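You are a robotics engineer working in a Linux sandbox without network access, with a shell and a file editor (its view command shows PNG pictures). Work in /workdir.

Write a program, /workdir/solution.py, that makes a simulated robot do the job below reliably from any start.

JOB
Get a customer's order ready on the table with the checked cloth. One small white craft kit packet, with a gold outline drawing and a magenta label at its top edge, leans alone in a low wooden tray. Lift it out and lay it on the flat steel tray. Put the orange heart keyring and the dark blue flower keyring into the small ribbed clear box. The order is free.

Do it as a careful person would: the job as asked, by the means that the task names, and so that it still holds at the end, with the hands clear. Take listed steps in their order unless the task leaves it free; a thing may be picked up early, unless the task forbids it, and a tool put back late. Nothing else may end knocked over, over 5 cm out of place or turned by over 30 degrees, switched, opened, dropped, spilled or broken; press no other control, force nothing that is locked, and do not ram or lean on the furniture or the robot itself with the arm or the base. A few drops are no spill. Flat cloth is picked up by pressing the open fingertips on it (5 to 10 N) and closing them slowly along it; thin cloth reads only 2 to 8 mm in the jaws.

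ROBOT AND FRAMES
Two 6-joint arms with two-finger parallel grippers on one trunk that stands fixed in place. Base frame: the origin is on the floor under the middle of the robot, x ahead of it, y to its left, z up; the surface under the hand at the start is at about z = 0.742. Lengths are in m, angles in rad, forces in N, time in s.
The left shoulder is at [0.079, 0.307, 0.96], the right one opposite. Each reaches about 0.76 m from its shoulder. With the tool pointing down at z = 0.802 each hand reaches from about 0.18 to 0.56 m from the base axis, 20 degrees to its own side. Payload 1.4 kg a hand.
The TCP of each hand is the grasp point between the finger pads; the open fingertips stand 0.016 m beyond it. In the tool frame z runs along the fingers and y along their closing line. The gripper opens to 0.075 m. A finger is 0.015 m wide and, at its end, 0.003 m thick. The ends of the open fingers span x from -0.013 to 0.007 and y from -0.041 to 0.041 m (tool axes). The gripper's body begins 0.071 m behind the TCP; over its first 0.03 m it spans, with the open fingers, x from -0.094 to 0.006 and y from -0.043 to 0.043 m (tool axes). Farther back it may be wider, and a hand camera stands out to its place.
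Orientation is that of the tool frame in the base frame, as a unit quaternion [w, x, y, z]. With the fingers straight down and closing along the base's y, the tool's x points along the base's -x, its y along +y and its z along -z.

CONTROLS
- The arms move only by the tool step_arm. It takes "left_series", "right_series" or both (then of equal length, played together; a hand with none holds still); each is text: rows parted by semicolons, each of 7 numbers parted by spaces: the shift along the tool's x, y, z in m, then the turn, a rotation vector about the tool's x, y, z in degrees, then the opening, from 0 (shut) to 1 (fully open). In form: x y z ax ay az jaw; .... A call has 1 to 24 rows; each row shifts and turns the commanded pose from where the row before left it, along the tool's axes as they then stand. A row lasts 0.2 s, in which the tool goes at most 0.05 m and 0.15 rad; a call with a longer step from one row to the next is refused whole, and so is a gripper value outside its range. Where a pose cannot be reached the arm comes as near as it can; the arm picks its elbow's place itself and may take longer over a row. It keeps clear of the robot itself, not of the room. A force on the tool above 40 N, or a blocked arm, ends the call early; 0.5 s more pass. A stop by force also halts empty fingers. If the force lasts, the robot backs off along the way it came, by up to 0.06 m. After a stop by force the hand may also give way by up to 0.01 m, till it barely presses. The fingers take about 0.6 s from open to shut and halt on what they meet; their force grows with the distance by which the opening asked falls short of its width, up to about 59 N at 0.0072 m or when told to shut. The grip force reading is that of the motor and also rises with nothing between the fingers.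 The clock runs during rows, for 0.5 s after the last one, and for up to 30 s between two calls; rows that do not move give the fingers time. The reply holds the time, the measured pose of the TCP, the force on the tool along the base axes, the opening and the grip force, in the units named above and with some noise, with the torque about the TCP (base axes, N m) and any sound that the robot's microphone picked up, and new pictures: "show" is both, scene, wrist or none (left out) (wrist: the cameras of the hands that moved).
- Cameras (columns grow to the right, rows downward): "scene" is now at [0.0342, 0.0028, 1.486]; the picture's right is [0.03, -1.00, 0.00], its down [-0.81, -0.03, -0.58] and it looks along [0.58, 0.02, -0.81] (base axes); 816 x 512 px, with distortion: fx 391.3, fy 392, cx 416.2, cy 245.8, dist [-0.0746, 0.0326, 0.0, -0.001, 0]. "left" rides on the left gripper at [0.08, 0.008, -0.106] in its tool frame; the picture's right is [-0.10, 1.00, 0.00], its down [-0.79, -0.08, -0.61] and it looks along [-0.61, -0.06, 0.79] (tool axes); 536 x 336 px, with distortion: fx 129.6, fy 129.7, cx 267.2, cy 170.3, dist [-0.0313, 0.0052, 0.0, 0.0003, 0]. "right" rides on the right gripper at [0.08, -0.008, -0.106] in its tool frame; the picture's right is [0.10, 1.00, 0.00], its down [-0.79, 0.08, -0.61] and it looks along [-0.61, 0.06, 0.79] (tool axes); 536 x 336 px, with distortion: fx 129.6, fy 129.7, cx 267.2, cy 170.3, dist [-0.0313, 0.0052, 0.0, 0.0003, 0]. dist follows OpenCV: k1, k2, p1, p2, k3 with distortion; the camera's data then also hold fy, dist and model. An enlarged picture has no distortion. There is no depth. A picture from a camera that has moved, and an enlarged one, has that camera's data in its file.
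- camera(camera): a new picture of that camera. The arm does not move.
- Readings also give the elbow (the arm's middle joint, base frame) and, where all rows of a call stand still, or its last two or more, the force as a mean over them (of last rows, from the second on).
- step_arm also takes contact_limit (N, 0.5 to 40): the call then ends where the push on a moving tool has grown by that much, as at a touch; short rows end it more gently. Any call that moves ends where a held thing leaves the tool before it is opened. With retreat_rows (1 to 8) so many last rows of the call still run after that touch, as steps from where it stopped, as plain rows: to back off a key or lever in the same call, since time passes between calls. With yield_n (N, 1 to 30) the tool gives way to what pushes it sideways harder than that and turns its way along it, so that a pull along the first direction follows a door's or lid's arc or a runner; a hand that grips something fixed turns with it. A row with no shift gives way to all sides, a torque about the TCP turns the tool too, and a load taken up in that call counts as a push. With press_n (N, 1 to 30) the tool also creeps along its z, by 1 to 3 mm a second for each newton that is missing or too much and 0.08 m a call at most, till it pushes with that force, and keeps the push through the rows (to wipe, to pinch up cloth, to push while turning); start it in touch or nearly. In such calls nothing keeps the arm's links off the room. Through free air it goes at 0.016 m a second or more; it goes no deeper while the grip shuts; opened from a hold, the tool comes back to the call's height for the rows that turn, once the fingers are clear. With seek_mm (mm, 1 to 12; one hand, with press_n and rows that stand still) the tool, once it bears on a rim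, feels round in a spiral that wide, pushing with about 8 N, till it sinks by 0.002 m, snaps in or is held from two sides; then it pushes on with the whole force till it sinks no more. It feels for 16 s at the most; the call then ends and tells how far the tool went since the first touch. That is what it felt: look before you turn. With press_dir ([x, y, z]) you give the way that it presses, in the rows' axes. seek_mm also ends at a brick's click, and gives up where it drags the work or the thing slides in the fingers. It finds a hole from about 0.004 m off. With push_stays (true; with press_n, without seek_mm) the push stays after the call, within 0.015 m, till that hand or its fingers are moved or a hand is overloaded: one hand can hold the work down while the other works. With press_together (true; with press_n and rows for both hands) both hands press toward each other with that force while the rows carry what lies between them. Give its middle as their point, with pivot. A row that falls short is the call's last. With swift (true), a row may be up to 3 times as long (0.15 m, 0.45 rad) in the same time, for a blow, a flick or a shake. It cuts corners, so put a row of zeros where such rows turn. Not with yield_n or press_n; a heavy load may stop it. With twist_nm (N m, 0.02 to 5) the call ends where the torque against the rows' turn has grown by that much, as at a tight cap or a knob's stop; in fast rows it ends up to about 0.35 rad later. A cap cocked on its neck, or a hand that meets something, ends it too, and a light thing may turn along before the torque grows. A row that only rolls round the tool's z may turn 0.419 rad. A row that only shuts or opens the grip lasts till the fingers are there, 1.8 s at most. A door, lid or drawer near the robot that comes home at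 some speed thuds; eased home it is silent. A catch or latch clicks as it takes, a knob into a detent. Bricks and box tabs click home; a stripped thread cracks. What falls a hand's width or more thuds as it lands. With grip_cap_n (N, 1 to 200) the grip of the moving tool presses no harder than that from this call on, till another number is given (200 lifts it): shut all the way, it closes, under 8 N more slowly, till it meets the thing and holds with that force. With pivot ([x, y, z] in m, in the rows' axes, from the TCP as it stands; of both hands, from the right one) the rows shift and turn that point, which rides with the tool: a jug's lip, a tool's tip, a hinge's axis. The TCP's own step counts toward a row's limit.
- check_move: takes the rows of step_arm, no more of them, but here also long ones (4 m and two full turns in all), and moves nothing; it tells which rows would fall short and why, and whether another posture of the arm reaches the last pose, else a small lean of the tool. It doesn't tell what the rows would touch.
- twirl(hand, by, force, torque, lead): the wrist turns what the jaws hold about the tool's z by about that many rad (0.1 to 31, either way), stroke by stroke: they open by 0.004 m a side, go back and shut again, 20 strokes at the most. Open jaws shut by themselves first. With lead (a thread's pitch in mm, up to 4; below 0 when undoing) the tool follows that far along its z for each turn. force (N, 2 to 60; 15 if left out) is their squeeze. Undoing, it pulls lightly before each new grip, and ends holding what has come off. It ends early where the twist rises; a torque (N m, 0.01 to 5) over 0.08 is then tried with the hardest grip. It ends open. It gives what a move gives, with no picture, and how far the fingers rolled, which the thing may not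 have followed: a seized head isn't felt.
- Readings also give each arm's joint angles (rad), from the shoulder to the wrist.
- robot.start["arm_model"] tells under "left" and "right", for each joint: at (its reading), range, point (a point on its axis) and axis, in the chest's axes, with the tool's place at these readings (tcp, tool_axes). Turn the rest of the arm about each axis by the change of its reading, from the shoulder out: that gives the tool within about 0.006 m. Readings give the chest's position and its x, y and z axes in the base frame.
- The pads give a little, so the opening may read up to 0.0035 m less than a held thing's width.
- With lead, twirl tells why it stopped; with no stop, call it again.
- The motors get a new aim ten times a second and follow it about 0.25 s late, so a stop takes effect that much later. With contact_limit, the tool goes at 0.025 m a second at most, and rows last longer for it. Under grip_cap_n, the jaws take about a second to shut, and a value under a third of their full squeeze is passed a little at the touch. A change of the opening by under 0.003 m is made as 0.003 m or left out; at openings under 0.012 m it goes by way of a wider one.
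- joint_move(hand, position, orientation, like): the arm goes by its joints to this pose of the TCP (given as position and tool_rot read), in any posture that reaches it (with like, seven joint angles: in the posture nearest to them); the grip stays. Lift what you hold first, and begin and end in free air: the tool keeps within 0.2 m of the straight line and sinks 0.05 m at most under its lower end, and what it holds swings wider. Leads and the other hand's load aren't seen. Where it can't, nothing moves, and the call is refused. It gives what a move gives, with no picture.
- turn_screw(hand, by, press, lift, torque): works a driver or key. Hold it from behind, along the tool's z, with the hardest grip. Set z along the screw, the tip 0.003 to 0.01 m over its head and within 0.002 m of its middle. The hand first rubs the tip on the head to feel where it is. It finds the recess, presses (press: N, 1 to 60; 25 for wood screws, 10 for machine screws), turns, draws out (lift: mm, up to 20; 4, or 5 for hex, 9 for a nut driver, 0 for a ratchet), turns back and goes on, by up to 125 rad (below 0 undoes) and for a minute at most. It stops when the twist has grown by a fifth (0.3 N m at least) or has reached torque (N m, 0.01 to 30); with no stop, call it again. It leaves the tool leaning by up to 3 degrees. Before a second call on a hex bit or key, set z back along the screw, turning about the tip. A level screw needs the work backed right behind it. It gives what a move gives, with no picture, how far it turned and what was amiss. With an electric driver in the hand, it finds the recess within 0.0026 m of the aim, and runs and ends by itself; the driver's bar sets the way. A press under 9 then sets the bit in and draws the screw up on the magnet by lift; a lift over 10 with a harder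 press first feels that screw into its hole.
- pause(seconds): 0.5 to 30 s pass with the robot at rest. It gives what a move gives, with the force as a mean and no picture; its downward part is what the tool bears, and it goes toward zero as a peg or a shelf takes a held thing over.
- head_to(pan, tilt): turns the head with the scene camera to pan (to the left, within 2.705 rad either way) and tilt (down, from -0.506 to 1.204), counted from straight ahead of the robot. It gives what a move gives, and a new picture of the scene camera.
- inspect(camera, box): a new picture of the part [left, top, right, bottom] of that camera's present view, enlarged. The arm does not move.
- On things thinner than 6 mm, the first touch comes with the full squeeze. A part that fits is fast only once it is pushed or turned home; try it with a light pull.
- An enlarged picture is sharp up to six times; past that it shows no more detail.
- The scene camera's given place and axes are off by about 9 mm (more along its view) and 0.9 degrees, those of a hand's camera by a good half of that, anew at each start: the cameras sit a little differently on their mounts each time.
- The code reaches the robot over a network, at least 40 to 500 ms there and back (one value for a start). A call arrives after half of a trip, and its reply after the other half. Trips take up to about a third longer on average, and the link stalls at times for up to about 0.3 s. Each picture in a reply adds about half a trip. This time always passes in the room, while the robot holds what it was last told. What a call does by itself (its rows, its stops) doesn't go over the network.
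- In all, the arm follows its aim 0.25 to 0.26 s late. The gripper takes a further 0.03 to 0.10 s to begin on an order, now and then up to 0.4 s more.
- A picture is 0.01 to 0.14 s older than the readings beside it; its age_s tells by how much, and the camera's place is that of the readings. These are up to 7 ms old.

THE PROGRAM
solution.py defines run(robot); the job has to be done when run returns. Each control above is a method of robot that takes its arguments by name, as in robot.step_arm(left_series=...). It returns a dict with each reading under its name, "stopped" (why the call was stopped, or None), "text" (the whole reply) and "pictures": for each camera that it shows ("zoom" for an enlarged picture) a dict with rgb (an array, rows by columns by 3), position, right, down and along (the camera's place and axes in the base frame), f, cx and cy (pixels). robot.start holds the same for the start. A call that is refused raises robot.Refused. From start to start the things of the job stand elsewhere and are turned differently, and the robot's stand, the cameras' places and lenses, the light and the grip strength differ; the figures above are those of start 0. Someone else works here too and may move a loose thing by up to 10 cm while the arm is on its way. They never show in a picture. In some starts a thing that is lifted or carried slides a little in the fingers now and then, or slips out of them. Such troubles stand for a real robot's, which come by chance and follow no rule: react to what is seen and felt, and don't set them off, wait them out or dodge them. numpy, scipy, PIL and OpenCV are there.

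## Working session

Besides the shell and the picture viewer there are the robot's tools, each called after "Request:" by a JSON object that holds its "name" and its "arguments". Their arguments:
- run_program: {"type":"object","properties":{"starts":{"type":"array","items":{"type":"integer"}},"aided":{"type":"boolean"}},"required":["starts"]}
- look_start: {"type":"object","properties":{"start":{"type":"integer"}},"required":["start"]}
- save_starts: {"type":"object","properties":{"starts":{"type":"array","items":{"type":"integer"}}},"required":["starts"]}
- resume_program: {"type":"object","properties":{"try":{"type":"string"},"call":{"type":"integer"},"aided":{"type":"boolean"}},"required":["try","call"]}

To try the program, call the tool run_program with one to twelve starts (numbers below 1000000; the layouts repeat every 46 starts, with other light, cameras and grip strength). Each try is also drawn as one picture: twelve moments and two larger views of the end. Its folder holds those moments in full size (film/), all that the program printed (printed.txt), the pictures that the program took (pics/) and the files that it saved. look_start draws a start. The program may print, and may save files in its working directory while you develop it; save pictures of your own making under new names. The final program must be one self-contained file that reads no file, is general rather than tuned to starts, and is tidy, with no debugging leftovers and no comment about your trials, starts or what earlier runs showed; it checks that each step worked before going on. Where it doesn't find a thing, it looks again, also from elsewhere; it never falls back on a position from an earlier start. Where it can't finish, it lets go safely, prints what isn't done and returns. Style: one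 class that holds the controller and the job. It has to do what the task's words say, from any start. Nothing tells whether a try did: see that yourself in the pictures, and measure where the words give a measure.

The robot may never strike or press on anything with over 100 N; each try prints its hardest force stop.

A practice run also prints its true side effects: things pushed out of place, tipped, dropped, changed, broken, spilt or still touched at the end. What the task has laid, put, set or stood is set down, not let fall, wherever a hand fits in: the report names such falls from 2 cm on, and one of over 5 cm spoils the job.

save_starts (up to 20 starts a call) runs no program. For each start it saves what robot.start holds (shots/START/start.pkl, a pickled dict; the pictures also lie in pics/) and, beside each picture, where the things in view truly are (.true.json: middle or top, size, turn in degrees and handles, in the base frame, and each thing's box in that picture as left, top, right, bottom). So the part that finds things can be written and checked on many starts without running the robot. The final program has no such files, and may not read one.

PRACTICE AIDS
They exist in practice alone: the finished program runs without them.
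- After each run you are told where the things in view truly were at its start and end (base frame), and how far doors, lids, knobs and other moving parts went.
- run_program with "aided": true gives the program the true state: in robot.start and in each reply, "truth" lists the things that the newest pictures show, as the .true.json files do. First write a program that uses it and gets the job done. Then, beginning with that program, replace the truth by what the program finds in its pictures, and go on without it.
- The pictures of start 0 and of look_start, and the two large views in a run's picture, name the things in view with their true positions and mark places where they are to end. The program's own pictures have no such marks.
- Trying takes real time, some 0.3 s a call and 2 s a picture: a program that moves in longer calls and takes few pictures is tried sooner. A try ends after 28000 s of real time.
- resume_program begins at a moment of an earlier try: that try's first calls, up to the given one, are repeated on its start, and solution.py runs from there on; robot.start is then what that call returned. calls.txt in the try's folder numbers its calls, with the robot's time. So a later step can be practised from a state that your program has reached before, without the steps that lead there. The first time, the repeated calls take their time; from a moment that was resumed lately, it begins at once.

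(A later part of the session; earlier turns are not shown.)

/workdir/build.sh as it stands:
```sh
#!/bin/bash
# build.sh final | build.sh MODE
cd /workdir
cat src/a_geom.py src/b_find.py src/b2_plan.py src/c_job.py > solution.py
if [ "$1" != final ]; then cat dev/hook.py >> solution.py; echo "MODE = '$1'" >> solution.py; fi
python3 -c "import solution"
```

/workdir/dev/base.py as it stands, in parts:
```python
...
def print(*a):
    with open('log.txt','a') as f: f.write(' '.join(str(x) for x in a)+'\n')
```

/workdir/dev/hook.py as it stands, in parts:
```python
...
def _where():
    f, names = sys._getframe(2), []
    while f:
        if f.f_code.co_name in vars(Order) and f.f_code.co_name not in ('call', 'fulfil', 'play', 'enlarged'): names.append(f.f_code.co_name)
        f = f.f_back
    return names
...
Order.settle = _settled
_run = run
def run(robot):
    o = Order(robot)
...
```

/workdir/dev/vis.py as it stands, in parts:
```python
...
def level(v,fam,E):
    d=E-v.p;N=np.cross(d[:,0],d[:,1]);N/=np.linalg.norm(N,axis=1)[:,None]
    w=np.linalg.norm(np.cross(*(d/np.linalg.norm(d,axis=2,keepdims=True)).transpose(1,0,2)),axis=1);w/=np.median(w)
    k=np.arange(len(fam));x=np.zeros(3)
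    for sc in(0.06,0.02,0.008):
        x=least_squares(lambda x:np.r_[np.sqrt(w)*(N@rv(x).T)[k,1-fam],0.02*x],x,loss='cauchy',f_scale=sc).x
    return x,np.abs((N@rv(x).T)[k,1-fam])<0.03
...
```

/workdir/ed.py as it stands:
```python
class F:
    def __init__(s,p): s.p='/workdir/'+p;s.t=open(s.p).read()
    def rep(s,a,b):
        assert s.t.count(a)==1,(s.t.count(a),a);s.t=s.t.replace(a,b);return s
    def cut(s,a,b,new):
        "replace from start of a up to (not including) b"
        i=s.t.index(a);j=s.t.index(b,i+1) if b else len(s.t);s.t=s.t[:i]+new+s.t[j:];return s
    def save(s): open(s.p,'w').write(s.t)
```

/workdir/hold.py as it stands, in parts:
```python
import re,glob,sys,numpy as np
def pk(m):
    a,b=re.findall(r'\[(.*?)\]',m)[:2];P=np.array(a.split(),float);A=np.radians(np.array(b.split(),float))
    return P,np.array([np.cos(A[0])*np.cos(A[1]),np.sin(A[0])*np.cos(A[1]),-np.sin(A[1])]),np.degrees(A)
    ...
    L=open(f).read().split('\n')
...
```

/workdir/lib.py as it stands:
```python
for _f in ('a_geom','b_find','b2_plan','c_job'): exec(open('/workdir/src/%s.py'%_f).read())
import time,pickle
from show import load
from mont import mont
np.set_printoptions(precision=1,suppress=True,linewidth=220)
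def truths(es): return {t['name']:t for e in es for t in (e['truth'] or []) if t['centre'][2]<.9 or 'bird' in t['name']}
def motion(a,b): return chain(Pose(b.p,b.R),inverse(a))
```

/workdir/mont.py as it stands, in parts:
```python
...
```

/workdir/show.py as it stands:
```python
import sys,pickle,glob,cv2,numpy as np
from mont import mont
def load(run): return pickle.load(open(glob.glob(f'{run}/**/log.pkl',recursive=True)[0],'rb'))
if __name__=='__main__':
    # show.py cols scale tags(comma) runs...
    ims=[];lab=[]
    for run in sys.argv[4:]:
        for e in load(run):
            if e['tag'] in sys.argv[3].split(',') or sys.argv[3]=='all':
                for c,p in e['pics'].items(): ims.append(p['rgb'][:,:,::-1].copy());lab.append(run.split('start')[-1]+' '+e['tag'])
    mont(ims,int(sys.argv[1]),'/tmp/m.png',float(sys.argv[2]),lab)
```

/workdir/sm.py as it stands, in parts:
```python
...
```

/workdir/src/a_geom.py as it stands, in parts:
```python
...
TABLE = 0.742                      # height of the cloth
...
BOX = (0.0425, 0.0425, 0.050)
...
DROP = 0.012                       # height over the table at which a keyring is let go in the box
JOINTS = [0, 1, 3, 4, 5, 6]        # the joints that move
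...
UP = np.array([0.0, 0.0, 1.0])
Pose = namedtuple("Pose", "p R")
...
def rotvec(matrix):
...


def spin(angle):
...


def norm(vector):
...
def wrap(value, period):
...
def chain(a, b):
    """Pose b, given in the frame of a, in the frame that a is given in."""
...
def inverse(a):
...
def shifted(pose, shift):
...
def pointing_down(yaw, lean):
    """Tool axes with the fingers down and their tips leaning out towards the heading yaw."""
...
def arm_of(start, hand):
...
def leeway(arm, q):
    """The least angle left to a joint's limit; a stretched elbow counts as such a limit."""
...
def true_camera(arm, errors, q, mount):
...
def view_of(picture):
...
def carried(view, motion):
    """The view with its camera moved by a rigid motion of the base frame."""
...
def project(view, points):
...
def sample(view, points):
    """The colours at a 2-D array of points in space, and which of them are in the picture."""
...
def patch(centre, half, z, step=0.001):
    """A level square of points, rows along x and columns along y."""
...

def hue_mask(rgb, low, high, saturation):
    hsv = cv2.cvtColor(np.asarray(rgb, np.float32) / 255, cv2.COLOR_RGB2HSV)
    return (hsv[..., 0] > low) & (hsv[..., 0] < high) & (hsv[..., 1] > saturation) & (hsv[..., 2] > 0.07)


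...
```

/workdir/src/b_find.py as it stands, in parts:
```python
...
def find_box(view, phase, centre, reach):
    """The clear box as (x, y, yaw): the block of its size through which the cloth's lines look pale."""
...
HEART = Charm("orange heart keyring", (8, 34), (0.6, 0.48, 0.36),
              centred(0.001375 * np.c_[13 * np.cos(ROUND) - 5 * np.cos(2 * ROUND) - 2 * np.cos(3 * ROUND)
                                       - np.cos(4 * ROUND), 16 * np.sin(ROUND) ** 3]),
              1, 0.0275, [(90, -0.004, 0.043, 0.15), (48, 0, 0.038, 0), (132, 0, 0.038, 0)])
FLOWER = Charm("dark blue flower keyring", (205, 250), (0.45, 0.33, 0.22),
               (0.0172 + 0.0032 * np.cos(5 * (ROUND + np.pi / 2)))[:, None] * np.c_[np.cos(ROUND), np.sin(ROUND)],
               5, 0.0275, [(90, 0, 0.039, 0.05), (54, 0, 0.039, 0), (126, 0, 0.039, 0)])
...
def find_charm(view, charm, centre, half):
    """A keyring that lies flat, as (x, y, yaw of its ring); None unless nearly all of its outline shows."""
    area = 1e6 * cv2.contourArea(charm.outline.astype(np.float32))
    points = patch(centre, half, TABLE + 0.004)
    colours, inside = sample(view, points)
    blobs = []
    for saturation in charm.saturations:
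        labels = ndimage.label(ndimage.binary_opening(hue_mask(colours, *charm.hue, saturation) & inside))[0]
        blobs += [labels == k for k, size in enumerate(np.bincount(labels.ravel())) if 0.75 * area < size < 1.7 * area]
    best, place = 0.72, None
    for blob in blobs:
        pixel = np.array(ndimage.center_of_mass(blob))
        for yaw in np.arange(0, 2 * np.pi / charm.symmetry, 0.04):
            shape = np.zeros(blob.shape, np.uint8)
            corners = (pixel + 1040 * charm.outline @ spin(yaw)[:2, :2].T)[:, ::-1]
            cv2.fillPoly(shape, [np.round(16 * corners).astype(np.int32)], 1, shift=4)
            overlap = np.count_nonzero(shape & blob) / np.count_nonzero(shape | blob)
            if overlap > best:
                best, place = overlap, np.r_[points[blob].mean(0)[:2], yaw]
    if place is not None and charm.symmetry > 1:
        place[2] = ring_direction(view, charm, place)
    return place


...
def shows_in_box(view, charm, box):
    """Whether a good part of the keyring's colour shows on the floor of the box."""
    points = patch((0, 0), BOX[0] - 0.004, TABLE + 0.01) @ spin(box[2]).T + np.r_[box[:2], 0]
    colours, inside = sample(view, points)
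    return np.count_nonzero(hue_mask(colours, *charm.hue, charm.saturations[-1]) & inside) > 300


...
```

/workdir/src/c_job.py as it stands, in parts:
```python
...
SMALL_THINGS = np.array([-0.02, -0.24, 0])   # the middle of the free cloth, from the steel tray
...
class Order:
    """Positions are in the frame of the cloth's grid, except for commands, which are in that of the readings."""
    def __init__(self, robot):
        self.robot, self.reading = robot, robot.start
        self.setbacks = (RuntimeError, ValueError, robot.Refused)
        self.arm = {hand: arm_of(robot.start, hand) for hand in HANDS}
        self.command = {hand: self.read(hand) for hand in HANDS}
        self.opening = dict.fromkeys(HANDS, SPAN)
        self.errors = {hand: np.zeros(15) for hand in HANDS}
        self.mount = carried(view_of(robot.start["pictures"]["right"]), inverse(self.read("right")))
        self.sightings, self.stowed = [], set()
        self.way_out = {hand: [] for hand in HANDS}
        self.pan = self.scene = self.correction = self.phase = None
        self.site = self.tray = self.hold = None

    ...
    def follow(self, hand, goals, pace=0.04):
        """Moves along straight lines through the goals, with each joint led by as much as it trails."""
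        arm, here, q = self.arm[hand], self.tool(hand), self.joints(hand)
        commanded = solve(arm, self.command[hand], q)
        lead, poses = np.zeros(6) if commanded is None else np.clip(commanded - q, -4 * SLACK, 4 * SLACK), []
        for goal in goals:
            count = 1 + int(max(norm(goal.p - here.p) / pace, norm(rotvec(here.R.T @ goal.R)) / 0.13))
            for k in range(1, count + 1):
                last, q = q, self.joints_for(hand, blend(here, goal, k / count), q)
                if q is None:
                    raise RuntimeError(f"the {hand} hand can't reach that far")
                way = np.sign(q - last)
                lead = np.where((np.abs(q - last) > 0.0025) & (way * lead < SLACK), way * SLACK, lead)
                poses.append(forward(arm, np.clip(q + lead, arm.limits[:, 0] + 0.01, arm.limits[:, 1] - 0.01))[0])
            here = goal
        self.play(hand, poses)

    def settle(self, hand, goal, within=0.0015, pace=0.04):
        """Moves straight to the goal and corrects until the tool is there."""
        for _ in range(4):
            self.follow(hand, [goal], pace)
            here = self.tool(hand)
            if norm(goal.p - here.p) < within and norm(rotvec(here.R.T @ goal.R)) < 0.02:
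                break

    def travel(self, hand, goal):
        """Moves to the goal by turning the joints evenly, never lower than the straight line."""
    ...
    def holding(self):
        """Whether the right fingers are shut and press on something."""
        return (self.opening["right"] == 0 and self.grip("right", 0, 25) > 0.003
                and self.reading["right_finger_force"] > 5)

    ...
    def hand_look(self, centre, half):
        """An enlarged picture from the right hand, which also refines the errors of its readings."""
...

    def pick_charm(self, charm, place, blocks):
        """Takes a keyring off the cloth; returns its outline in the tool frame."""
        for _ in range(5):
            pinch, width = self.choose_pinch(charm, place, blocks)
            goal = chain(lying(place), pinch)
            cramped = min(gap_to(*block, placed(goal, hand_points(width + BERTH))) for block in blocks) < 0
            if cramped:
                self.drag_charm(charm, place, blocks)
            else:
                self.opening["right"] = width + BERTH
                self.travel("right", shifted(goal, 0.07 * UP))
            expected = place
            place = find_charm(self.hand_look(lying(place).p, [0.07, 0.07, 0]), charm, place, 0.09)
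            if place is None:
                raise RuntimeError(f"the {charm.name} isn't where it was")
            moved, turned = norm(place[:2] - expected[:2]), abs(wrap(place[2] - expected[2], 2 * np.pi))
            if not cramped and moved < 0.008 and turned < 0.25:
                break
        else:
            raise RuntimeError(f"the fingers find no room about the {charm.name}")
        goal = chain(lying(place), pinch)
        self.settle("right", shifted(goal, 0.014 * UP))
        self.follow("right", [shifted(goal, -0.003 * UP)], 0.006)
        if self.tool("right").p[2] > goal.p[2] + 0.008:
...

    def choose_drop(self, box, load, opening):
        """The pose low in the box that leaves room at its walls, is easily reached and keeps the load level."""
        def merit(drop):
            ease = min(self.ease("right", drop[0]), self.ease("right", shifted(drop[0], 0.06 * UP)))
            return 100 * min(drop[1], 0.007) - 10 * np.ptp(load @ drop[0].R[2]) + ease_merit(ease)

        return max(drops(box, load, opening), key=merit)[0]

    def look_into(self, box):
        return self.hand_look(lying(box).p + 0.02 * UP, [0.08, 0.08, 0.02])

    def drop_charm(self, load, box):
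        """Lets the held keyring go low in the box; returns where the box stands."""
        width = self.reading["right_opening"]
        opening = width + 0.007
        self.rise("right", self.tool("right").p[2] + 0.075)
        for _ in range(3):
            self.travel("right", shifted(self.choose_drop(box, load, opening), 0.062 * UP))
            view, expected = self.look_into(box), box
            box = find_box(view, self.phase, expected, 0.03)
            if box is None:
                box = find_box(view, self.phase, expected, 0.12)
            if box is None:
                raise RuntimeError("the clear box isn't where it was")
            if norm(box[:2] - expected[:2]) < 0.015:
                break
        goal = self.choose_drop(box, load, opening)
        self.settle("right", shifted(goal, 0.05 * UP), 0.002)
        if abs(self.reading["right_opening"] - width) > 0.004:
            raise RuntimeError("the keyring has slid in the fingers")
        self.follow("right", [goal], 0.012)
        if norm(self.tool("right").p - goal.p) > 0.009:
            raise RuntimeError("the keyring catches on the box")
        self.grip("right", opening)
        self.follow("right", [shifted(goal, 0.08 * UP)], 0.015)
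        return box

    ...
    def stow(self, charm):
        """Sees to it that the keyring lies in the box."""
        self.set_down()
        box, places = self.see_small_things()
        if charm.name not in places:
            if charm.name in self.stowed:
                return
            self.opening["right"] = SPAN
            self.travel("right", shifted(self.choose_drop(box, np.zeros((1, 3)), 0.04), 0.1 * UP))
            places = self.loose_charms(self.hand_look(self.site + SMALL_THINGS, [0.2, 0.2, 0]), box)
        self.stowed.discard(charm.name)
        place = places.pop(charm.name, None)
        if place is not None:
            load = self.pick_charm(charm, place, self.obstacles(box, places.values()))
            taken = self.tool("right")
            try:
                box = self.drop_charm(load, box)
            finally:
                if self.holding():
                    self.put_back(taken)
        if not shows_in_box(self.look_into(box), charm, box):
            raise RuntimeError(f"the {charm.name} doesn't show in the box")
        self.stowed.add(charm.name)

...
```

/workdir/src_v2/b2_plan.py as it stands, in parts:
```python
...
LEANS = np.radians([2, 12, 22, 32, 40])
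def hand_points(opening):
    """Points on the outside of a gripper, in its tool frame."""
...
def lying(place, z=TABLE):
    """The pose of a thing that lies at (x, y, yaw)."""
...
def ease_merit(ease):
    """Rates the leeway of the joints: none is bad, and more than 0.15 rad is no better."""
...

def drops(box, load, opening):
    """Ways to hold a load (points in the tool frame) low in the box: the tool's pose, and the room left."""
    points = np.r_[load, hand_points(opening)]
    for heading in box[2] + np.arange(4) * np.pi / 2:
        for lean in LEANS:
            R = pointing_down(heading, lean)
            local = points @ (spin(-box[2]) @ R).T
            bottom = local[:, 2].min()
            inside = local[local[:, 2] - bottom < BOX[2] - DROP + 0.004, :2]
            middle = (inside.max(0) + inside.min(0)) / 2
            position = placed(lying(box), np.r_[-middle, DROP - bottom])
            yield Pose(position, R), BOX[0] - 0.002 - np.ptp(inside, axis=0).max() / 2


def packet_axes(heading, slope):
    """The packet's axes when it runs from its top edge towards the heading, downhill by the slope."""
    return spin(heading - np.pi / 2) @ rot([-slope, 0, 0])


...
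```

View /tmp/m.png

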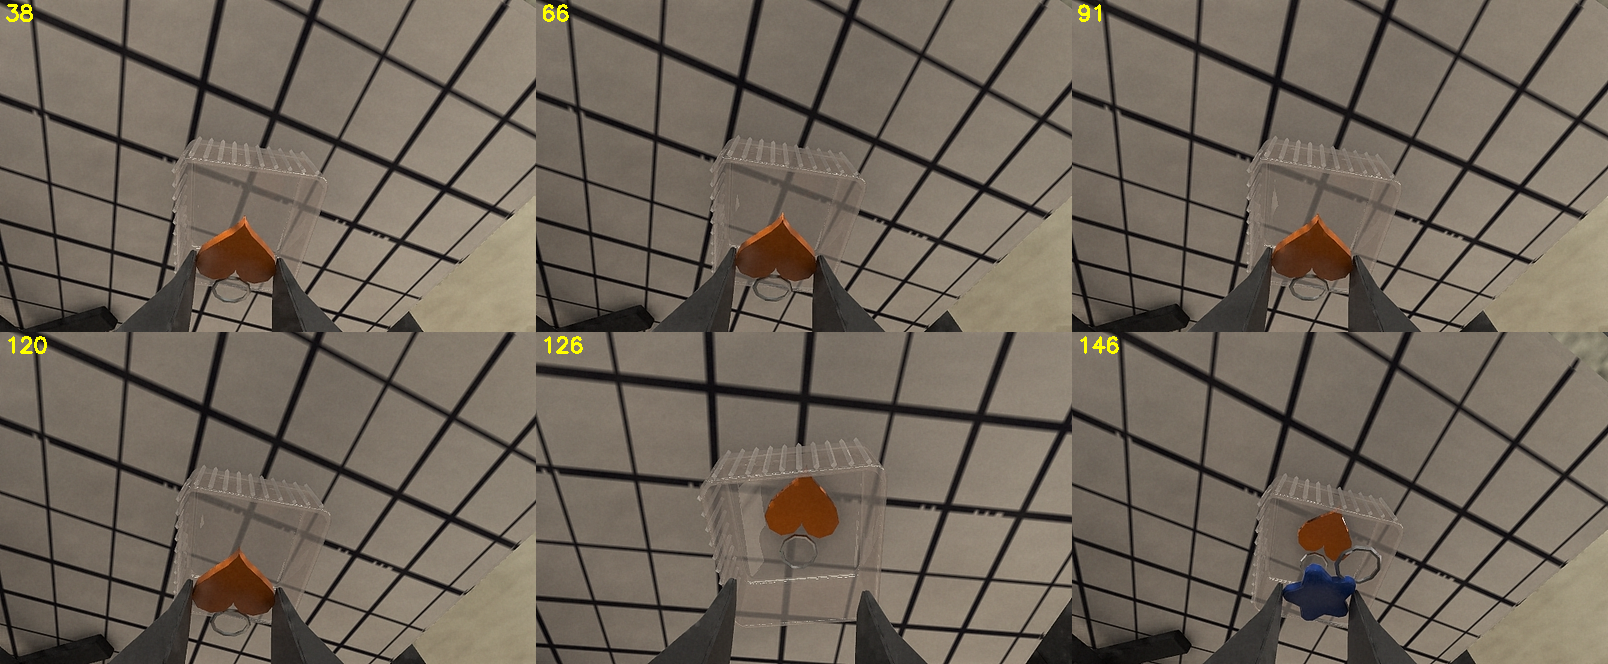

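```bash
cd /workdir && cat > t21.py <<'EOF'
import sys,glob,pickle,os
from multiprocessing import Pool
from lib import *
def wb(view):
    cast=np.median(view.rgb.reshape(-1,3),axis=0)+1
    return view._replace(rgb=view.rgb*(cast.mean()/cast))
def hand_view(es,e,arm):
    s=[x for x in es if x['n']==e['n']-1][0]; nominal=view_of(s['pics']['right']); r=s['r']
    w,x,y,z=r['right_tool_rot']; read=Pose(np.array(r['right_position']),Rotation.from_quat([x,y,z,w]).as_matrix())
    mount=carried(nominal,inverse(read)); q=np.array(r['right_joint angles'])[JOINTS]
    cam=true_camera(arm,e['state']['errors']['right'],q,mount)
    return carried(view_of(e['pics']['zoom']),chain(cam,inverse(nominal)))
def arm_for():
    return arm_of(pickle.load(open('shots/0/start.pkl','rb')),'right')
def work(f):
    es=load(f[:-8]); arm=arm_for(); out=[]; off=None
    for e in es:
        if e['tag']=='see_small_things': v=carried(view_of(e['pics']['zoom']),Pose(*e['state']['correction'])); half=.26; c=np.r_[e['state']['tray'][:2],0]+SMALL_THINGS
        elif e['tag']=='pick_charm': v=hand_view(es,e,arm); half=.09; c=None
        else: continue
        box=[t for t in e['truth'] if 'box' in t['name']]
        for ch in (HEART,FLOWER):
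            T=[t for t in e['truth'] if t['name']==ch.name.split()[-2]+' keyring' and t['centre'][2]<.747]
            if not T: continue
            t=T[0]; true=np.array(t['centre'])+spin(np.radians(t['yaw']))@[0,-.0081 if ch is HEART else -.0095,0]
            if c is None:
                px=project(v,true); 
                if not(150<px[0]<390 and 70<px[1]<280): continue
            a,b=(find_charm(w,ch,c if c is not None else true,half) for w in (v,wb(v)))
            out.append((f[5:-8],e['n'],e['tag'],ch.name,a,b,true,np.radians(t['yaw'])))
    return out
if __name__=='__main__':
    with Pool(2) as p: R=sum(p.map(work,sorted(glob.glob('runs/01[5-9]_*/log.pkl')+glob.glob('runs/02*/log.pkl'))),[])
    pickle.dump(R,open('/tmp/r21.pkl','wb'))
    for tag in ('see_small_things','pick_charm'):
        for ch in (HEART,FLOWER):
            S=[r for r in R if r[2]==tag and r[3]==ch.name]
            print(tag,ch.name,len(S))
            for k in (4,5):
                G=[r for r in S if r[k] is not None]; ya=np.array([wrap(r[k][2]-r[7]-np.pi/2,2*np.pi) for r in G])
                print('   missed',[(r[0][:3]+r[0][9:],r[1]) for r in S if r[k] is None][:8],'yaw err',np.degrees(np.sort(np.abs(ya))[-5:]),'rms %.1f'%np.degrees(np.sqrt(np.mean(ya**2))))
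            d=np.array([r[5][:2]-r[4][:2] for r in S if r[4] is not None and r[5] is not None]); print('   diff max mm',1e3*np.abs(d).max(0))
EOF
OMP_NUM_THREADS=1 OPENBLAS_NUM_THREADS=1 timeout 570 python3 t21.py
```

```text
see_small_things orange heart keyring 99
   missed [] yaw err [2.8 3.5 3.5 3.6 3.6] rms 1.4
   missed [] yaw err [2.2 2.4 2.8 3.5 3.5] rms 1.4
   diff max mm [0.3 0.2]
see_small_things dark blue flower keyring 159
   missed [('01969', 124), ('01969', 133), ('01969', 184), ('01969', 185), ('01969', 192)] yaw err [6. 6. 7. 7. 7.] rms 2.7
   missed [('01969', 124), ('01969', 133), ('01969', 184), ('01969', 185), ('01969', 192)] yaw err [6. 6. 7. 7. 7.] rms 2.7
   diff max mm [0.3 0.2]
pick_charm orange heart keyring 56
   missed [] yaw err [2.2 2.2 2.5 3.1 3.6] rms 1.3
   missed [] yaw err [2.2 2.2 2.5 3.3 4. ] rms 1.3
   diff max mm [0.3 0.2]
pick_charm dark blue flower keyring 58
   missed [('02172', 58), ('02172', 66), ('02172', 74), ('02172', 84), ('02172', 94), ('02172', 104), ('02172', 156)] yaw err [6. 6. 6. 9. 9.] rms 3.2
   missed [] yaw err [6. 6. 6. 9. 9.] rms 3.1
   diff max mm [0.7 0.3]
```

```bash
cd /workdir && cat > /tmp/e4.py <<'EOF'
from ed import F
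F('src/a_geom.py').rep('''def hue_mask(''','''def whitened(view):
    """The view without its colour cast, for a picture that shows mostly the cloth."""
    cast = np.median(view.rgb.reshape(-1, 3), axis=0) + 1
    return view._replace(rgb=view.rgb * (cast.mean() / cast))


def hue_mask(''').save()
F('src/b_find.py').rep('''    points = patch(centre, half, TABLE + 0.004)
    colours, inside = sample(view, points)''','''    points = patch(centre, half, TABLE + 0.004)
    colours, inside = sample(whitened(view), points)''').rep('''np.r_[box[:2], 0]
    colours, inside = sample(view, points)''','''np.r_[box[:2], 0]
    colours, inside = sample(whitened(view), points)''').save()
F('src/b2_plan.py').cut('def drops(','def packet_axes(','''def drops(load, opening):
    """Ways to hold a load (points in the tool frame) low in the box: the tool's pose in it, and the room left."""
    points = np.r_[load, hand_points(opening)]
    for heading in np.arange(4) * np.pi / 2:
        for lean in LEANS:
            R = pointing_down(heading, lean)
            local = points @ R.T
            bottom = local[:, 2].min()
            inside = local[local[:, 2] - bottom < BOX[2] - DROP + 0.004, :2]
            middle = (inside.max(0) + inside.min(0)) / 2
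            yield Pose(np.r_[-middle, DROP - bottom], R), BOX[0] - 0.002 - np.ptp(inside, axis=0).max() / 2


''').save()
f=F('src/c_job.py')
f.rep('''                if q is None:
                    raise''','''                if leeway(arm, q) < -0.15:
                    raise''')
f.rep('''            if norm(goal.p - here.p) < within and norm(rotvec(here.R.T @ goal.R)) < 0.02:
                break
''','''            off, askew = norm(goal.p - here.p), norm(rotvec(here.R.T @ goal.R))
            if off < within and askew < 0.02:
                break
        if off > 0.012 or askew > 0.15:
            raise RuntimeError(f"the {hand} hand doesn't get to its place")
''')
f.rep('self.site = self.tray = self.hold = None','self.site = self.tray = self.hold = self.unseen = None')
f.rep('''            expected = place
            place = find_charm(self.hand_look(lying(place).p, [0.07, 0.07, 0]), charm, place, 0.09)
            if place is None:
                raise RuntimeError(f"the {charm.name} isn't where it was")
''','''            expected, place = place, self.see_charm(charm, place)
''')
f.rep('''    def pick_charm(''','''    def see_charm(self, charm, expected):
        """A keyring's place as the hand sees it; the head's word counts once it has twice shown it at one place."""
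        place = find_charm(self.hand_look(lying(expected).p, [0.07, 0.07, 0]), charm, expected, 0.09)
        if place is not None:
            return place
        last, self.unseen = self.unseen, expected
        if last is None or norm(last[:2] - expected[:2]) > 0.005:
            raise RuntimeError(f"the {charm.name} isn't where it was")
        return expected

    def pick_charm(''')
f.cut('    def choose_drop(','    def look_into(','''    def choose_drop(self, box, load, opening):
        """The pose in the box's frame that leaves room at its walls, is easily reached and keeps the load level."""
        def merit(drop):
            pose = chain(lying(box), drop[0])
            ease = min(self.ease("right", pose), self.ease("right", shifted(pose, 0.06 * UP)))
            return 100 * min(drop[1], 0.007) - 10 * np.ptp(load @ pose.R[2]) + ease_merit(ease)

        return max(drops(load, opening), key=merit)[0]

''')
f.cut('''            self.travel("right", shifted(self.choose_drop(box, load, opening), 0.062''','''        self.settle("right", shifted(goal, 0.05 * UP), 0.002)''','''            drop = self.choose_drop(box, load, opening)
            self.travel("right", chain(lying(box, TABLE + 0.062), drop))
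            view, expected = self.look_into(box), box
            box = find_box(view, self.phase, expected, 0.03)
            if box is None:
                box = find_box(view, self.phase, expected, 0.12)
            if box is None:
                raise RuntimeError("the clear box isn't where it was")
            change = np.r_[box[:2] - expected[:2], wrap(box[2] - expected[2], np.pi / 2)]
            if norm(change[:2]) < 0.009:
                break
        else:
            raise RuntimeError("the clear box doesn't stay in one place")
        box = expected + change * [0.7, 0.7, 0.5]
        goal = chain(lying(box), drop)
''')
f.rep('''shifted(self.choose_drop(box, np.zeros((1, 3)), 0.04), 0.1 * UP))''','''chain(lying(box, TABLE + 0.1), self.choose_drop(box, np.zeros((1, 3)), 0.04)))''')
f.save()
h=F('dev/hook.py')
h.rep('''_run = run
''','''_jf = Order.joints_for
def _jfl(self, hand, goal, near=None):
    q = _jf(self, hand, goal, near)
    if near is not None and leeway(self.arm[hand], q) < -0.0: print('   LEEWAY %.2f' % leeway(self.arm[hand], q), hand, '<'.join(_where()[1:4]), None if q is None else np.round(np.degrees(q)))
    return q
Order.joints_for = _jfl
_run = run
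''').save()
EOF
PYTHONPATH=/workdir python3 /tmp/e4.py && ./build.sh kp && awk 'length>120{print FILENAME": "FNR}' src/*.py
cat > t22.py <<'EOF'
import re,glob,pickle
from t21 import *
arm=arm_for(); R=[]
for f in sorted(glob.glob('runs/01[5-9]_*/log.pkl')+glob.glob('runs/02*/log.pkl')):
    es=load(f[:-8]); last=None;off=None
    for i,e in enumerate(es):
        T=[t for t in e['truth'] or [] if 'box' in t['name']]
        if e['tag']=='see_small_things':
            v=carried(view_of(e['pics']['zoom']),Pose(*e['state']['correction']))
            if off is None:
                t=[t for t in e['truth'] if t['name']=='heart keyring' and t['centre'][2]<.8][0]
                off=find_charm(v,HEART,np.array(t['centre']),.08)[:2]-(t['centre']+spin(np.radians(t['yaw']))@[0,-.0081,0])[:2]
            last=(v,T)
        if e['tag']=='look_into' and T and e['r']['right_finger_force']>5 and last[1] and norm(np.subtract(T[0]['centre'],last[1][0]['centre']))<.002:
            true=np.r_[T[0]['centre'][:2]+off,np.radians(T[0]['yaw'])]
            a=find_box(last[0],e['state']['phase'],true,.03); b=find_box(hand_view(es,e,arm),e['state']['phase'],true,.03)
            if a is None or b is None: print(f,e['n'],a,b); continue
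            R.append([np.r_[1e3*(x-true)[:2],np.degrees(wrap(x[2]-true[2],np.pi/2))] for x in (a,b)])
R=np.array(R); print(len(R))
for n,X in (('scene',R[:,0]),('hand',R[:,1]),('mean',R.mean(1))): print(n,'mean',X.mean(0),'std',X.std(0),'max',np.abs(X).max(0))
print('diff max',np.sort(np.hypot(*(R[:,0]-R[:,1])[:,:2].T))[-5:])
EOF
OMP_NUM_THREADS=1 timeout 560 python3 t22.py
```

```text
runs/021_start72/log.pkl 45 [ 0.5 -0.2 -0.1] None
77
scene mean [ 1.4 -0.6 -0.5] std [1.9 1.8 4.7] max [ 9.   6.  13.1]
hand mean [ 1.4 -0.4 -0.2] std [2.1 2.6 3.3] max [ 8.  16.  14.7]
mean mean [ 1.4 -0.5 -0.4] std [1.6 1.5 2.8] max [8.  8.  9.7]
diff max [ 8.6  8.9  9.5 10.3 16.1]
```

```bash
cd /workdir && python3 - <<'EOF'
from ed import F
F('src/c_job.py').rep('if norm(change[:2]) < 0.009:','if norm(change[:2]) < 0.02:').rep('box = expected + change * [0.7, 0.7, 0.5]','box = expected + change / 2').save()
EOF
./build.sh kp
```

```text
(no output)
```

Request:
{"name": "run_program", "arguments": {"starts": [72,115,92,93,94,95,97,100,101,102,103,104], "aided": true}}

```text
start 72: the program ran to its end; ended at 203 s after 126 calls; force stops 0; side effects: none; picture: runs/022_start72/film.png
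truly, at the start (base frame, m): bird small batik kit middle [0.53, 0.317, 0.827], turned 180.0 degrees; bun tray middle [0.5, 0.1, 0.751], turned 180.0 degrees; heart keyring middle [0.412, -0.061, 0.745], turned 83.0 degrees; ribbed clear box middle [0.533, -0.22, 0.767], turned -5.0 degrees; flower keyring middle [0.498, -0.064, 0.745], turned 148.0 degrees; wooden small kit tray middle [0.51, 0.32, 0.82], turned 180.0 degrees; heart keyring middle [0.688, -0.036, 0.949], turned -141.0 degrees; star keyring middle [0.735, -0.094, 0.949], turned -141.0 degrees; wooden big kit tray middle [0.685, 0.615, 1.03], turned 180.0 degrees; star keyring middle [0.689, -0.038, 1.169], turned -141.0 degrees
truly, at the end (base frame, m): bird small batik kit middle [0.504, 0.087, 0.758], turned 90.0 degrees; bun tray middle [0.499, 0.1, 0.751], turned 180.0 degrees; heart keyring middle [0.534, -0.215, 0.749], turned -8.0 degrees; ribbed clear box middle [0.533, -0.22, 0.767], turned -6.0 degrees; flower keyring middle [0.53, -0.221, 0.756], turned 85.0 degrees; wooden small kit tray middle [0.51, 0.319, 0.82], turned 180.0 degrees; wooden big kit tray middle [0.685, 0.615, 1.03], turned 180.0 degrees

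start 115: the program ran to its end; ended at 214 s after 130 calls; force stops 0; side effects: none; picture: runs/022_start115/film.png
truly, at the start (base frame, m): bird small batik kit middle [0.529, 0.217, 0.827], turned 180.0 degrees; bun tray middle [0.5, 0.0, 0.751], turned 180.0 degrees; heart keyring middle [0.401, -0.239, 0.745], turned -11.0 degrees; ribbed clear box middle [0.529, -0.316, 0.767], turned 102.0 degrees; flower keyring middle [0.45, -0.146, 0.745], turned 114.0 degrees; wooden small kit tray middle [0.51, 0.22, 0.82], turned 180.0 degrees; heart keyring middle [0.688, -0.136, 0.949], turned -141.0 degrees; wooden big kit tray middle [0.685, 0.515, 1.03], turned 180.0 degrees; fish large batik kit middle [0.685, 0.477, 1.106], turned 180.0 degrees; butterfly large batik kit middle [0.685, 0.486, 1.104], turned 180.0 degrees; flower large batik kit middle [0.685, 0.469, 1.111], turned 180.0 degrees; turtle large batik kit middle [0.685, 0.46, 1.119], turned 180.0 degrees; star keyring middle [0.735, -0.194, 0.949], turned -141.0 degrees; star keyring middle [0.689, -0.138, 1.169], turned -141.0 degrees
truly, at the end (base frame, m): bird small batik kit middle [0.508, -0.012, 0.764], turned 90.0 degrees; bun tray middle [0.5, 0.0, 0.751], turned 180.0 degrees; heart keyring middle [0.528, -0.318, 0.749], turned 9.0 degrees; ribbed clear box middle [0.528, -0.316, 0.767], turned 102.0 degrees; flower keyring middle [0.517, -0.325, 0.756], turned 146.0 degrees; wooden small kit tray middle [0.51, 0.22, 0.82], turned 180.0 degrees; wooden big kit tray middle [0.685, 0.515, 1.03], turned 180.0 degrees; butterfly large batik kit middle [0.685, 0.486, 1.104], turned 180.0 degrees; fish large batik kit middle [0.685, 0.477, 1.106], turned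 180.0 degrees; flower large batik kit middle [0.685, 0.469, 1.111], turned 180.0 degrees; turtle large batik kit middle [0.685, 0.46, 1.119], turned 180.0 degrees

start 92: the program ran to its end; ended at 197 s after 114 calls; force stops 0; side effects: none; picture: runs/022_start92/film.png
truly, at the start (base frame, m): bird small batik kit middle [0.529, 0.217, 0.827], turned 180.0 degrees; bun tray middle [0.5, 0.0, 0.751], turned 180.0 degrees; heart keyring middle [0.361, -0.199, 0.745], turned -116.0 degrees; ribbed clear box middle [0.405, -0.338, 0.767], turned -125.0 degrees; flower keyring middle [0.538, -0.186, 0.745], turned -65.0 degrees; wooden small kit tray middle [0.51, 0.22, 0.82], turned 180.0 degrees; heart keyring middle [0.688, -0.136, 0.949], turned -141.0 degrees; wooden big kit tray middle [0.685, 0.515, 1.03], turned 180.0 degrees; star keyring middle [0.735, -0.194, 0.949], turned -141.0 degrees; star keyring middle [0.689, -0.138, 1.169], turned -141.0 degrees; fish large batik kit middle [0.685, 0.477, 1.106], turned 180.0 degrees; butterfly large batik kit middle [0.685, 0.486, 1.104], turned 180.0 degrees; flower large batik kit middle [0.685, 0.469, 1.111], turned 180.0 degrees; turtle large batik kit middle [0.685, 0.46, 1.119], turned 180.0 degrees; pegboard stand middle [0.756, -0.205, 1.06], turned 129.0 degrees
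truly, at the end (base frame, m): bird small batik kit middle [0.494, -0.013, 0.758], turned 90.0 degrees; bun tray middle [0.5, 0.0, 0.751], turned 180.0 degrees; heart keyring middle [0.401, -0.335, 0.749], turned -125.0 degrees; ribbed clear box middle [0.405, -0.338, 0.767], turned -125.0 degrees; flower keyring middle [0.406, -0.338, 0.755], turned -128.0 degrees; wooden big kit tray middle [0.685, 0.515, 1.03], turned 180.0 degrees; wooden small kit tray middle [0.51, 0.22, 0.82], turned 180.0 degrees; butterfly large batik kit middle [0.685, 0.486, 1.104], turned 180.0 degrees; fish large batik kit middle [0.685, 0.477, 1.106], turned 180.0 degrees; flower large batik kit middle [0.685, 0.469, 1.111], turned 180.0 degrees; turtle large batik kit middle [0.685, 0.46, 1.119], turned 180.0 degrees

start 93: the program ran to its end; ended at 190 s after 116 calls; force stops 0; side effects: none; picture: runs/022_start93/film.png
truly, at the start (base frame, m): bird small batik kit middle [0.529, 0.217, 0.827], turned 180.0 degrees; bun tray middle [0.5, 0.0, 0.751], turned 180.0 degrees; heart keyring middle [0.463, -0.143, 0.745], turned 90.0 degrees; ribbed clear box middle [0.386, -0.346, 0.767], turned 112.0 degrees; flower keyring middle [0.534, -0.234, 0.745], turned -102.0 degrees; wooden small kit tray middle [0.51, 0.22, 0.82], turned 180.0 degrees; heart keyring middle [0.688, -0.136, 0.949], turned -141.0 degrees; wooden big kit tray middle [0.685, 0.515, 1.03], turned 180.0 degrees; star keyring middle [0.735, -0.194, 0.949], turned -141.0 degrees; fish large batik kit middle [0.685, 0.477, 1.106], turned 180.0 degrees; butterfly large batik kit middle [0.685, 0.486, 1.104], turned 180.0 degrees; flower large batik kit middle [0.685, 0.469, 1.111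], turned 180.0 degrees; turtle large batik kit middle [0.685, 0.46, 1.119], turned 180.0 degrees; star keyring middle [0.689, -0.138, 1.169], turned -141.0 degrees
truly, at the end (base frame, m): bird small batik kit middle [0.505, -0.01, 0.764], turned 90.0 degrees; bun tray middle [0.5, 0.0, 0.751], turned 180.0 degrees; heart keyring middle [0.379, -0.353, 0.749], turned 157.0 degrees; ribbed clear box middle [0.386, -0.346, 0.767], turned 112.0 degrees; flower keyring middle [0.385, -0.347, 0.756], turned -75.0 degrees; wooden small kit tray middle [0.51, 0.22, 0.82], turned 180.0 degrees; wooden big kit tray middle [0.685, 0.515, 1.03], turned 180.0 degrees; butterfly large batik kit middle [0.685, 0.486, 1.104], turned 180.0 degrees; fish large batik kit middle [0.685, 0.477, 1.106], turned 180.0 degrees; flower large batik kit middle [0.685, 0.469, 1.111], turned 180.0 degrees

start 94: the program ran to its end; ended at 185 s after 116 calls; force stops 0; side effects: none; picture: runs/022_start94/film.png
truly, at the start (base frame, m): bird small batik kit middle [0.58, 0.267, 0.827], turned 180.0 degrees; bun tray middle [0.55, 0.05, 0.751], turned 180.0 degrees; heart keyring middle [0.446, -0.171, 0.745], turned 135.0 degrees; ribbed clear box middle [0.535, -0.279, 0.767], turned -120.0 degrees; flower keyring middle [0.56, -0.12, 0.745], turned 73.0 degrees; wooden small kit tray middle [0.56, 0.27, 0.82], turned 180.0 degrees
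truly, at the end (base frame, m): bird small batik kit middle [0.545, 0.039, 0.764], turned 91.0 degrees; bun tray middle [0.55, 0.05, 0.751], turned 180.0 degrees; heart keyring middle [0.537, -0.279, 0.749], turned 61.0 degrees; ribbed clear box middle [0.535, -0.279, 0.767], turned -120.0 degrees; flower keyring middle [0.542, -0.272, 0.756], turned 26.0 degrees; wooden small kit tray middle [0.56, 0.269, 0.82], turned 180.0 degrees

start 95: the program ran to its end; ended at 211 s after 116 calls; force stops 0; side effects: none; picture: runs/022_start95/film.png
truly, at the start (base frame, m): bird small batik kit middle [0.58, 0.267, 0.827], turned 180.0 degrees; bun tray middle [0.55, 0.05, 0.751], turned 180.0 degrees; heart keyring middle [0.506, -0.151, 0.745], turned -55.0 degrees; ribbed clear box middle [0.475, -0.27, 0.767], turned 144.0 degrees; flower keyring middle [0.596, -0.202, 0.745], turned 135.0 degrees; wooden small kit tray middle [0.56, 0.27, 0.82], turned 180.0 degrees; heart keyring middle [0.738, -0.086, 0.949], turned -141.0 degrees
truly, at the end (base frame, m): bird small batik kit middle [0.552, 0.041, 0.764], turned 90.0 degrees; bun tray middle [0.549, 0.05, 0.751], turned 180.0 degrees; heart keyring middle [0.475, -0.27, 0.749], turned -131.0 degrees; ribbed clear box middle [0.475, -0.27, 0.767], turned 144.0 degrees; flower keyring middle [0.473, -0.272, 0.756], turned 87.0 degrees; wooden small kit tray middle [0.56, 0.269, 0.82], turned 180.0 degrees

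start 97: the program ran to its end; ended at 234 s after 117 calls; force stops 0; side effects: none; picture: runs/022_start97/film.png
truly, at the start (base frame, m): bird small batik kit middle [0.53, 0.267, 0.827], turned 180.0 degrees; bun tray middle [0.5, 0.05, 0.751], turned 180.0 degrees; heart keyring middle [0.421, -0.158, 0.745], turned 19.0 degrees; ribbed clear box middle [0.525, -0.281, 0.767], turned 161.0 degrees; flower keyring middle [0.514, -0.136, 0.745], turned 157.0 degrees; wooden small kit tray middle [0.51, 0.27, 0.82], turned 180.0 degrees; wooden big kit tray middle [0.685, 0.565, 1.03], turned 180.0 degrees; heart keyring middle [0.688, -0.086, 0.949], turned -141.0 degrees; fish large batik kit middle [0.685, 0.527, 1.106], turned 180.0 degrees; flower large batik kit middle [0.685, 0.519, 1.111], turned 180.0 degrees; butterfly large batik kit middle [0.685, 0.536, 1.104], turned 180.0 degrees; turtle large batik kit middle [0.685, 0.51, 1.119], turned 180.0 degrees; star keyring middle [0.689, -0.088, 1.169], turned -141.0 degrees
truly, at the end (base frame, m): bird small batik kit middle [0.507, 0.043, 0.764], turned 90.0 degrees; bun tray middle [0.5, 0.05, 0.751], turned 180.0 degrees; heart keyring middle [0.527, -0.28, 0.749], turned 158.0 degrees; ribbed clear box middle [0.525, -0.281, 0.767], turned 161.0 degrees; flower keyring middle [0.521, -0.277, 0.756], turned 68.0 degrees; wooden small kit tray middle [0.51, 0.27, 0.82], turned 180.0 degrees; wooden big kit tray middle [0.685, 0.565, 1.03], turned 180.0 degrees; butterfly large batik kit middle [0.685, 0.536, 1.104], turned 180.0 degrees; fish large batik kit middle [0.685, 0.527, 1.106], turned 180.0 degrees; flower large batik kit middle [0.685, 0.519, 1.111],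 turned 180.0 degrees; turtle large batik kit middle [0.685, 0.51, 1.119], turned 180.0 degrees

start 100: the program ran to its end; ended at 209 s after 128 calls; force stops 0; side effects: none; picture: runs/022_start100/film.png
truly, at the start (base frame, m): bird small batik kit middle [0.53, 0.267, 0.827], turned 180.0 degrees; bun tray middle [0.5, 0.05, 0.751], turned 180.0 degrees; heart keyring middle [0.442, -0.126, 0.745], turned -149.0 degrees; ribbed clear box middle [0.382, -0.298, 0.767], turned -120.0 degrees; flower keyring middle [0.542, -0.193, 0.745], turned -49.0 degrees; wooden small kit tray middle [0.51, 0.27, 0.82], turned 180.0 degrees; heart keyring middle [0.688, -0.086, 0.949], turned -141.0 degrees; wooden big kit tray middle [0.685, 0.565, 1.03], turned 180.0 degrees; star keyring middle [0.735, -0.144, 0.949], turned -141.0 degrees; flower large batik kit middle [0.685, 0.519, 1.111], turned 180.0 degrees; turtle large batik kit middle [0.685, 0.51, 1.119], turned 180.0 degrees; fish large batik kit middle [0.685, 0.527, 1.106], turned 180.0 degrees; butterfly large batik kit middle [0.685, 0.536, 1.104], turned 180.0 degrees; star keyring middle [0.689, -0.088, 1.169], turned -141.0 degrees
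truly, at the end (base frame, m): bird small batik kit middle [0.503, 0.047, 0.761], turned 92.0 degrees; bun tray middle [0.5, 0.05, 0.751], turned 180.0 degrees; heart keyring middle [0.471, -0.326, 0.749], turned -125.0 degrees; ribbed clear box middle [0.468, -0.325, 0.767], turned -121.0 degrees; flower keyring middle [0.467, -0.324, 0.756], turned -127.0 degrees; wooden small kit tray middle [0.51, 0.269, 0.82], turned 180.0 degrees; wooden big kit tray middle [0.685, 0.565, 1.03], turned 180.0 degrees; fish large batik kit middle [0.685, 0.527, 1.106], turned 180.0 degrees; butterfly large batik kit middle [0.685, 0.536, 1.104], turned 180.0 degrees; flower large batik kit middle [0.685, 0.519, 1.111], turned 180.0 degrees; turtle large batik kit middle [0.685, 0.51, 1.119], turned 180.0 degrees

start 101: the program ran to its end; ended at 242 s after 130 calls; force stops 0; side effects: none; picture: runs/022_start101/film.png
truly, at the start (base frame, m): bird small batik kit middle [0.58, 0.267, 0.827], turned 180.0 degrees; bun tray middle [0.55, 0.05, 0.751], turned 180.0 degrees; heart keyring middle [0.482, -0.123, 0.745], turned 168.0 degrees; ribbed clear box middle [0.535, -0.275, 0.767], turned 106.0 degrees; flower keyring middle [0.596, -0.092, 0.745], turned -76.0 degrees; wooden small kit tray middle [0.56, 0.27, 0.82], turned 180.0 degrees; heart keyring middle [0.738, -0.086, 0.949], turned -141.0 degrees
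truly, at the end (base frame, m): bird small batik kit middle [0.555, 0.039, 0.764], turned 90.0 degrees; bun tray middle [0.55, 0.05, 0.751], turned 180.0 degrees; heart keyring middle [0.537, -0.275, 0.749], turned -172.0 degrees; ribbed clear box middle [0.535, -0.275, 0.767], turned 106.0 degrees; flower keyring middle [0.539, -0.287, 0.755], turned -119.0 degrees; wooden small kit tray middle [0.56, 0.269, 0.82], turned 180.0 degrees

start 102: the program ran to its end; ended at 181 s after 113 calls; force stops 0; side effects: none; picture: runs/022_start102/film.png
truly, at the start (base frame, m): bird small batik kit middle [0.579, 0.217, 0.827], turned 180.0 degrees; bun tray middle [0.55, 0.0, 0.751], turned 180.0 degrees; heart keyring middle [0.412, -0.175, 0.745], turned -128.0 degrees; ribbed clear box middle [0.571, -0.332, 0.767], turned -26.0 degrees; flower keyring middle [0.581, -0.155, 0.745], turned 166.0 degrees; wooden small kit tray middle [0.56, 0.22, 0.82], turned 180.0 degrees; heart keyring middle [0.738, -0.136, 0.949], turned -141.0 degrees; wooden big kit tray middle [0.735, 0.515, 1.03], turned 180.0 degrees
truly, at the end (base frame, m): bird small batik kit middle [0.557, -0.009, 0.764], turned 90.0 degrees; bun tray middle [0.55, 0.0, 0.751], turned 180.0 degrees; heart keyring middle [0.573, -0.336, 0.749], turned -148.0 degrees; ribbed clear box middle [0.571, -0.332, 0.767], turned -26.0 degrees; flower keyring middle [0.569, -0.336, 0.756], turned 99.0 degrees; wooden small kit tray middle [0.56, 0.22, 0.82], turned 180.0 degrees

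start 103: the program ran to its end; ended at 256 s after 133 calls; force stops 0; side effects: none; picture: runs/022_start103/film.png
truly, at the start (base frame, m): bird small batik kit middle [0.58, 0.317, 0.827], turned 180.0 degrees; bun tray middle [0.55, 0.1, 0.751], turned 180.0 degrees; heart keyring middle [0.456, -0.133, 0.745], turned 37.0 degrees; ribbed clear box middle [0.54, -0.243, 0.767], turned -96.0 degrees; flower keyring middle [0.545, -0.06, 0.745], turned -130.0 degrees; wooden small kit tray middle [0.56, 0.32, 0.82], turned 180.0 degrees; heart keyring middle [0.738, -0.036, 0.949], turned -141.0 degrees
truly, at the end (base frame, m): bird small batik kit middle [0.543, 0.089, 0.764], turned 91.0 degrees; bun tray middle [0.548, 0.1, 0.751], turned 180.0 degrees; heart keyring middle [0.542, -0.246, 0.749], turned -178.0 degrees; ribbed clear box middle [0.541, -0.244, 0.767], turned -96.0 degrees; flower keyring middle [0.546, -0.242, 0.756], turned 174.0 degrees; wooden small kit tray middle [0.56, 0.32, 0.82], turned 180.0 degrees

start 104: the program ran to its end; ended at 186 s after 114 calls; force stops 0; side effects: none; picture: runs/022_start104/film.png
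truly, at the start (base frame, m): bird small batik kit middle [0.579, 0.217, 0.827], turned 180.0 degrees; bun tray middle [0.55, 0.0, 0.751], turned 180.0 degrees; heart keyring middle [0.442, -0.222, 0.745], turned -88.0 degrees; ribbed clear box middle [0.547, -0.33, 0.767], turned 177.0 degrees; flower keyring middle [0.54, -0.188, 0.745], turned -75.0 degrees; wooden small kit tray middle [0.56, 0.22, 0.82], turned 180.0 degrees; heart keyring middle [0.738, -0.136, 0.949], turned -141.0 degrees; wooden big kit tray middle [0.735, 0.515, 1.03], turned 180.0 degrees
truly, at the end (base frame, m): bird small batik kit middle [0.542, -0.014, 0.759], turned 90.0 degrees; bun tray middle [0.55, 0.0, 0.751], turned 180.0 degrees; heart keyring middle [0.547, -0.33, 0.749], turned -94.0 degrees; ribbed clear box middle [0.546, -0.331, 0.767], turned 178.0 degrees; flower keyring middle [0.55, -0.331, 0.755], turned -96.0 degrees; wooden small kit tray middle [0.56, 0.22, 0.82], turned 180.0 degrees
```

```bash
cd /workdir && python3 sm.py runs/022_* | grep -v fit_errors | cut -c1-220; python3 hold.py '022_*'; grep -h LEEWAY runs/022_*/log.txt | awk '{k=$3" "$4; if(!(k in m)||$2<m[k]){m[k]=$2;l[k]=$0}; n[k]++} END{for(k in m) print n[k], l[k]}'
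```

```text
runs/022_start100
   find_box None
   NOTE end [503.  47. 761.] 92.0 2
runs/022_start101
  Setback: the fingers missed the orange heart keyring
   NOTE end [555.  39. 764.] 90.0 0
runs/022_start102
   NOTE end [557.  -9. 764.] 90.0 0
runs/022_start103
  Setback: the fingers missed the dark blue flower keyring
   NOTE end [543.  89. 764.] 91.0 0
runs/022_start104
   NOTE end [542. -14. 759.] 90.0 4
runs/022_start115
  Setback: the fingers missed the orange heart keyring
   NOTE end [508. -12. 764.] 90.0 0
runs/022_start72
  Setback: the fingers missed the orange heart keyring
   NOTE end [504.  87. 758.] 90.0 4
runs/022_start92
   NOTE end [494. -13. 758.] 90.0 4
runs/022_start93
   NOTE end [505. -10. 764.] 90.0 0
runs/022_start94
   NOTE end [545.  39. 764.] 91.0 0
runs/022_start95
   NOTE end [552.  41. 764.] 90.0 0
runs/022_start97
   NOTE end [507.  43. 764.] 90.0 0
022_start10 slope 49 d0 16.4 dz  -7.1 open 21.0 22N 12(93) 22(1) 21(1)
022_start10 slope 49 d0 16.7 dz  -7.8 open 22.4 22N 15(94) 24(0) 25(-0)
022_start10 slope 49 d0 15.6 dz  -9.2 open 20.0 21N 11(94) 20(0) 21(0)
022_start10 slope 49 d0 19.1 dz -10.2 open 23.1 21N 18(93) 27(0) 28(0)
022_start10 slope 49 d0 17.4 dz  -9.2 open 22.6 26N 16(94) 26(-0) 25(-0)
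022_start11 slope 49 d0 17.4 dz  -8.6 open 22.4 21N 17(95) 20(0) 19(0)
022_start72 slope 49 d0 18.8 dz  -6.8 open 23.8 22N 18(93) 21(0) 18(0)
022_start92 slope 48 d0 16.5 dz  -8.6 open 21.3 21N 15(94) 21(1) 23(-0)
022_start93 slope 49 d0 14.0 dz  -9.4 open 19.8 25N 10(91) 13(-0) 11(0)
022_start94 slope 49 d0 16.2 dz  -6.9 open 22.0 26N 14(94) 23(1) 22(0)
022_start95 slope 49 d0 17.5 dz -10.0 open 22.2 24N 15(94) 25(1) 26(-0)
022_start97 slope 49 d0 16.8 dz  -7.9 open 20.7 22N 13(91) 22(1) 22(1)
2    LEEWAY -0.00 right settle<take_packet<serve_packet [  27.   48.   84.  -19.   40. -118.]
1    LEEWAY -0.02 right take_packet<serve_packet<attempt [  25.   45.   88.  -19.   38. -119.]
```

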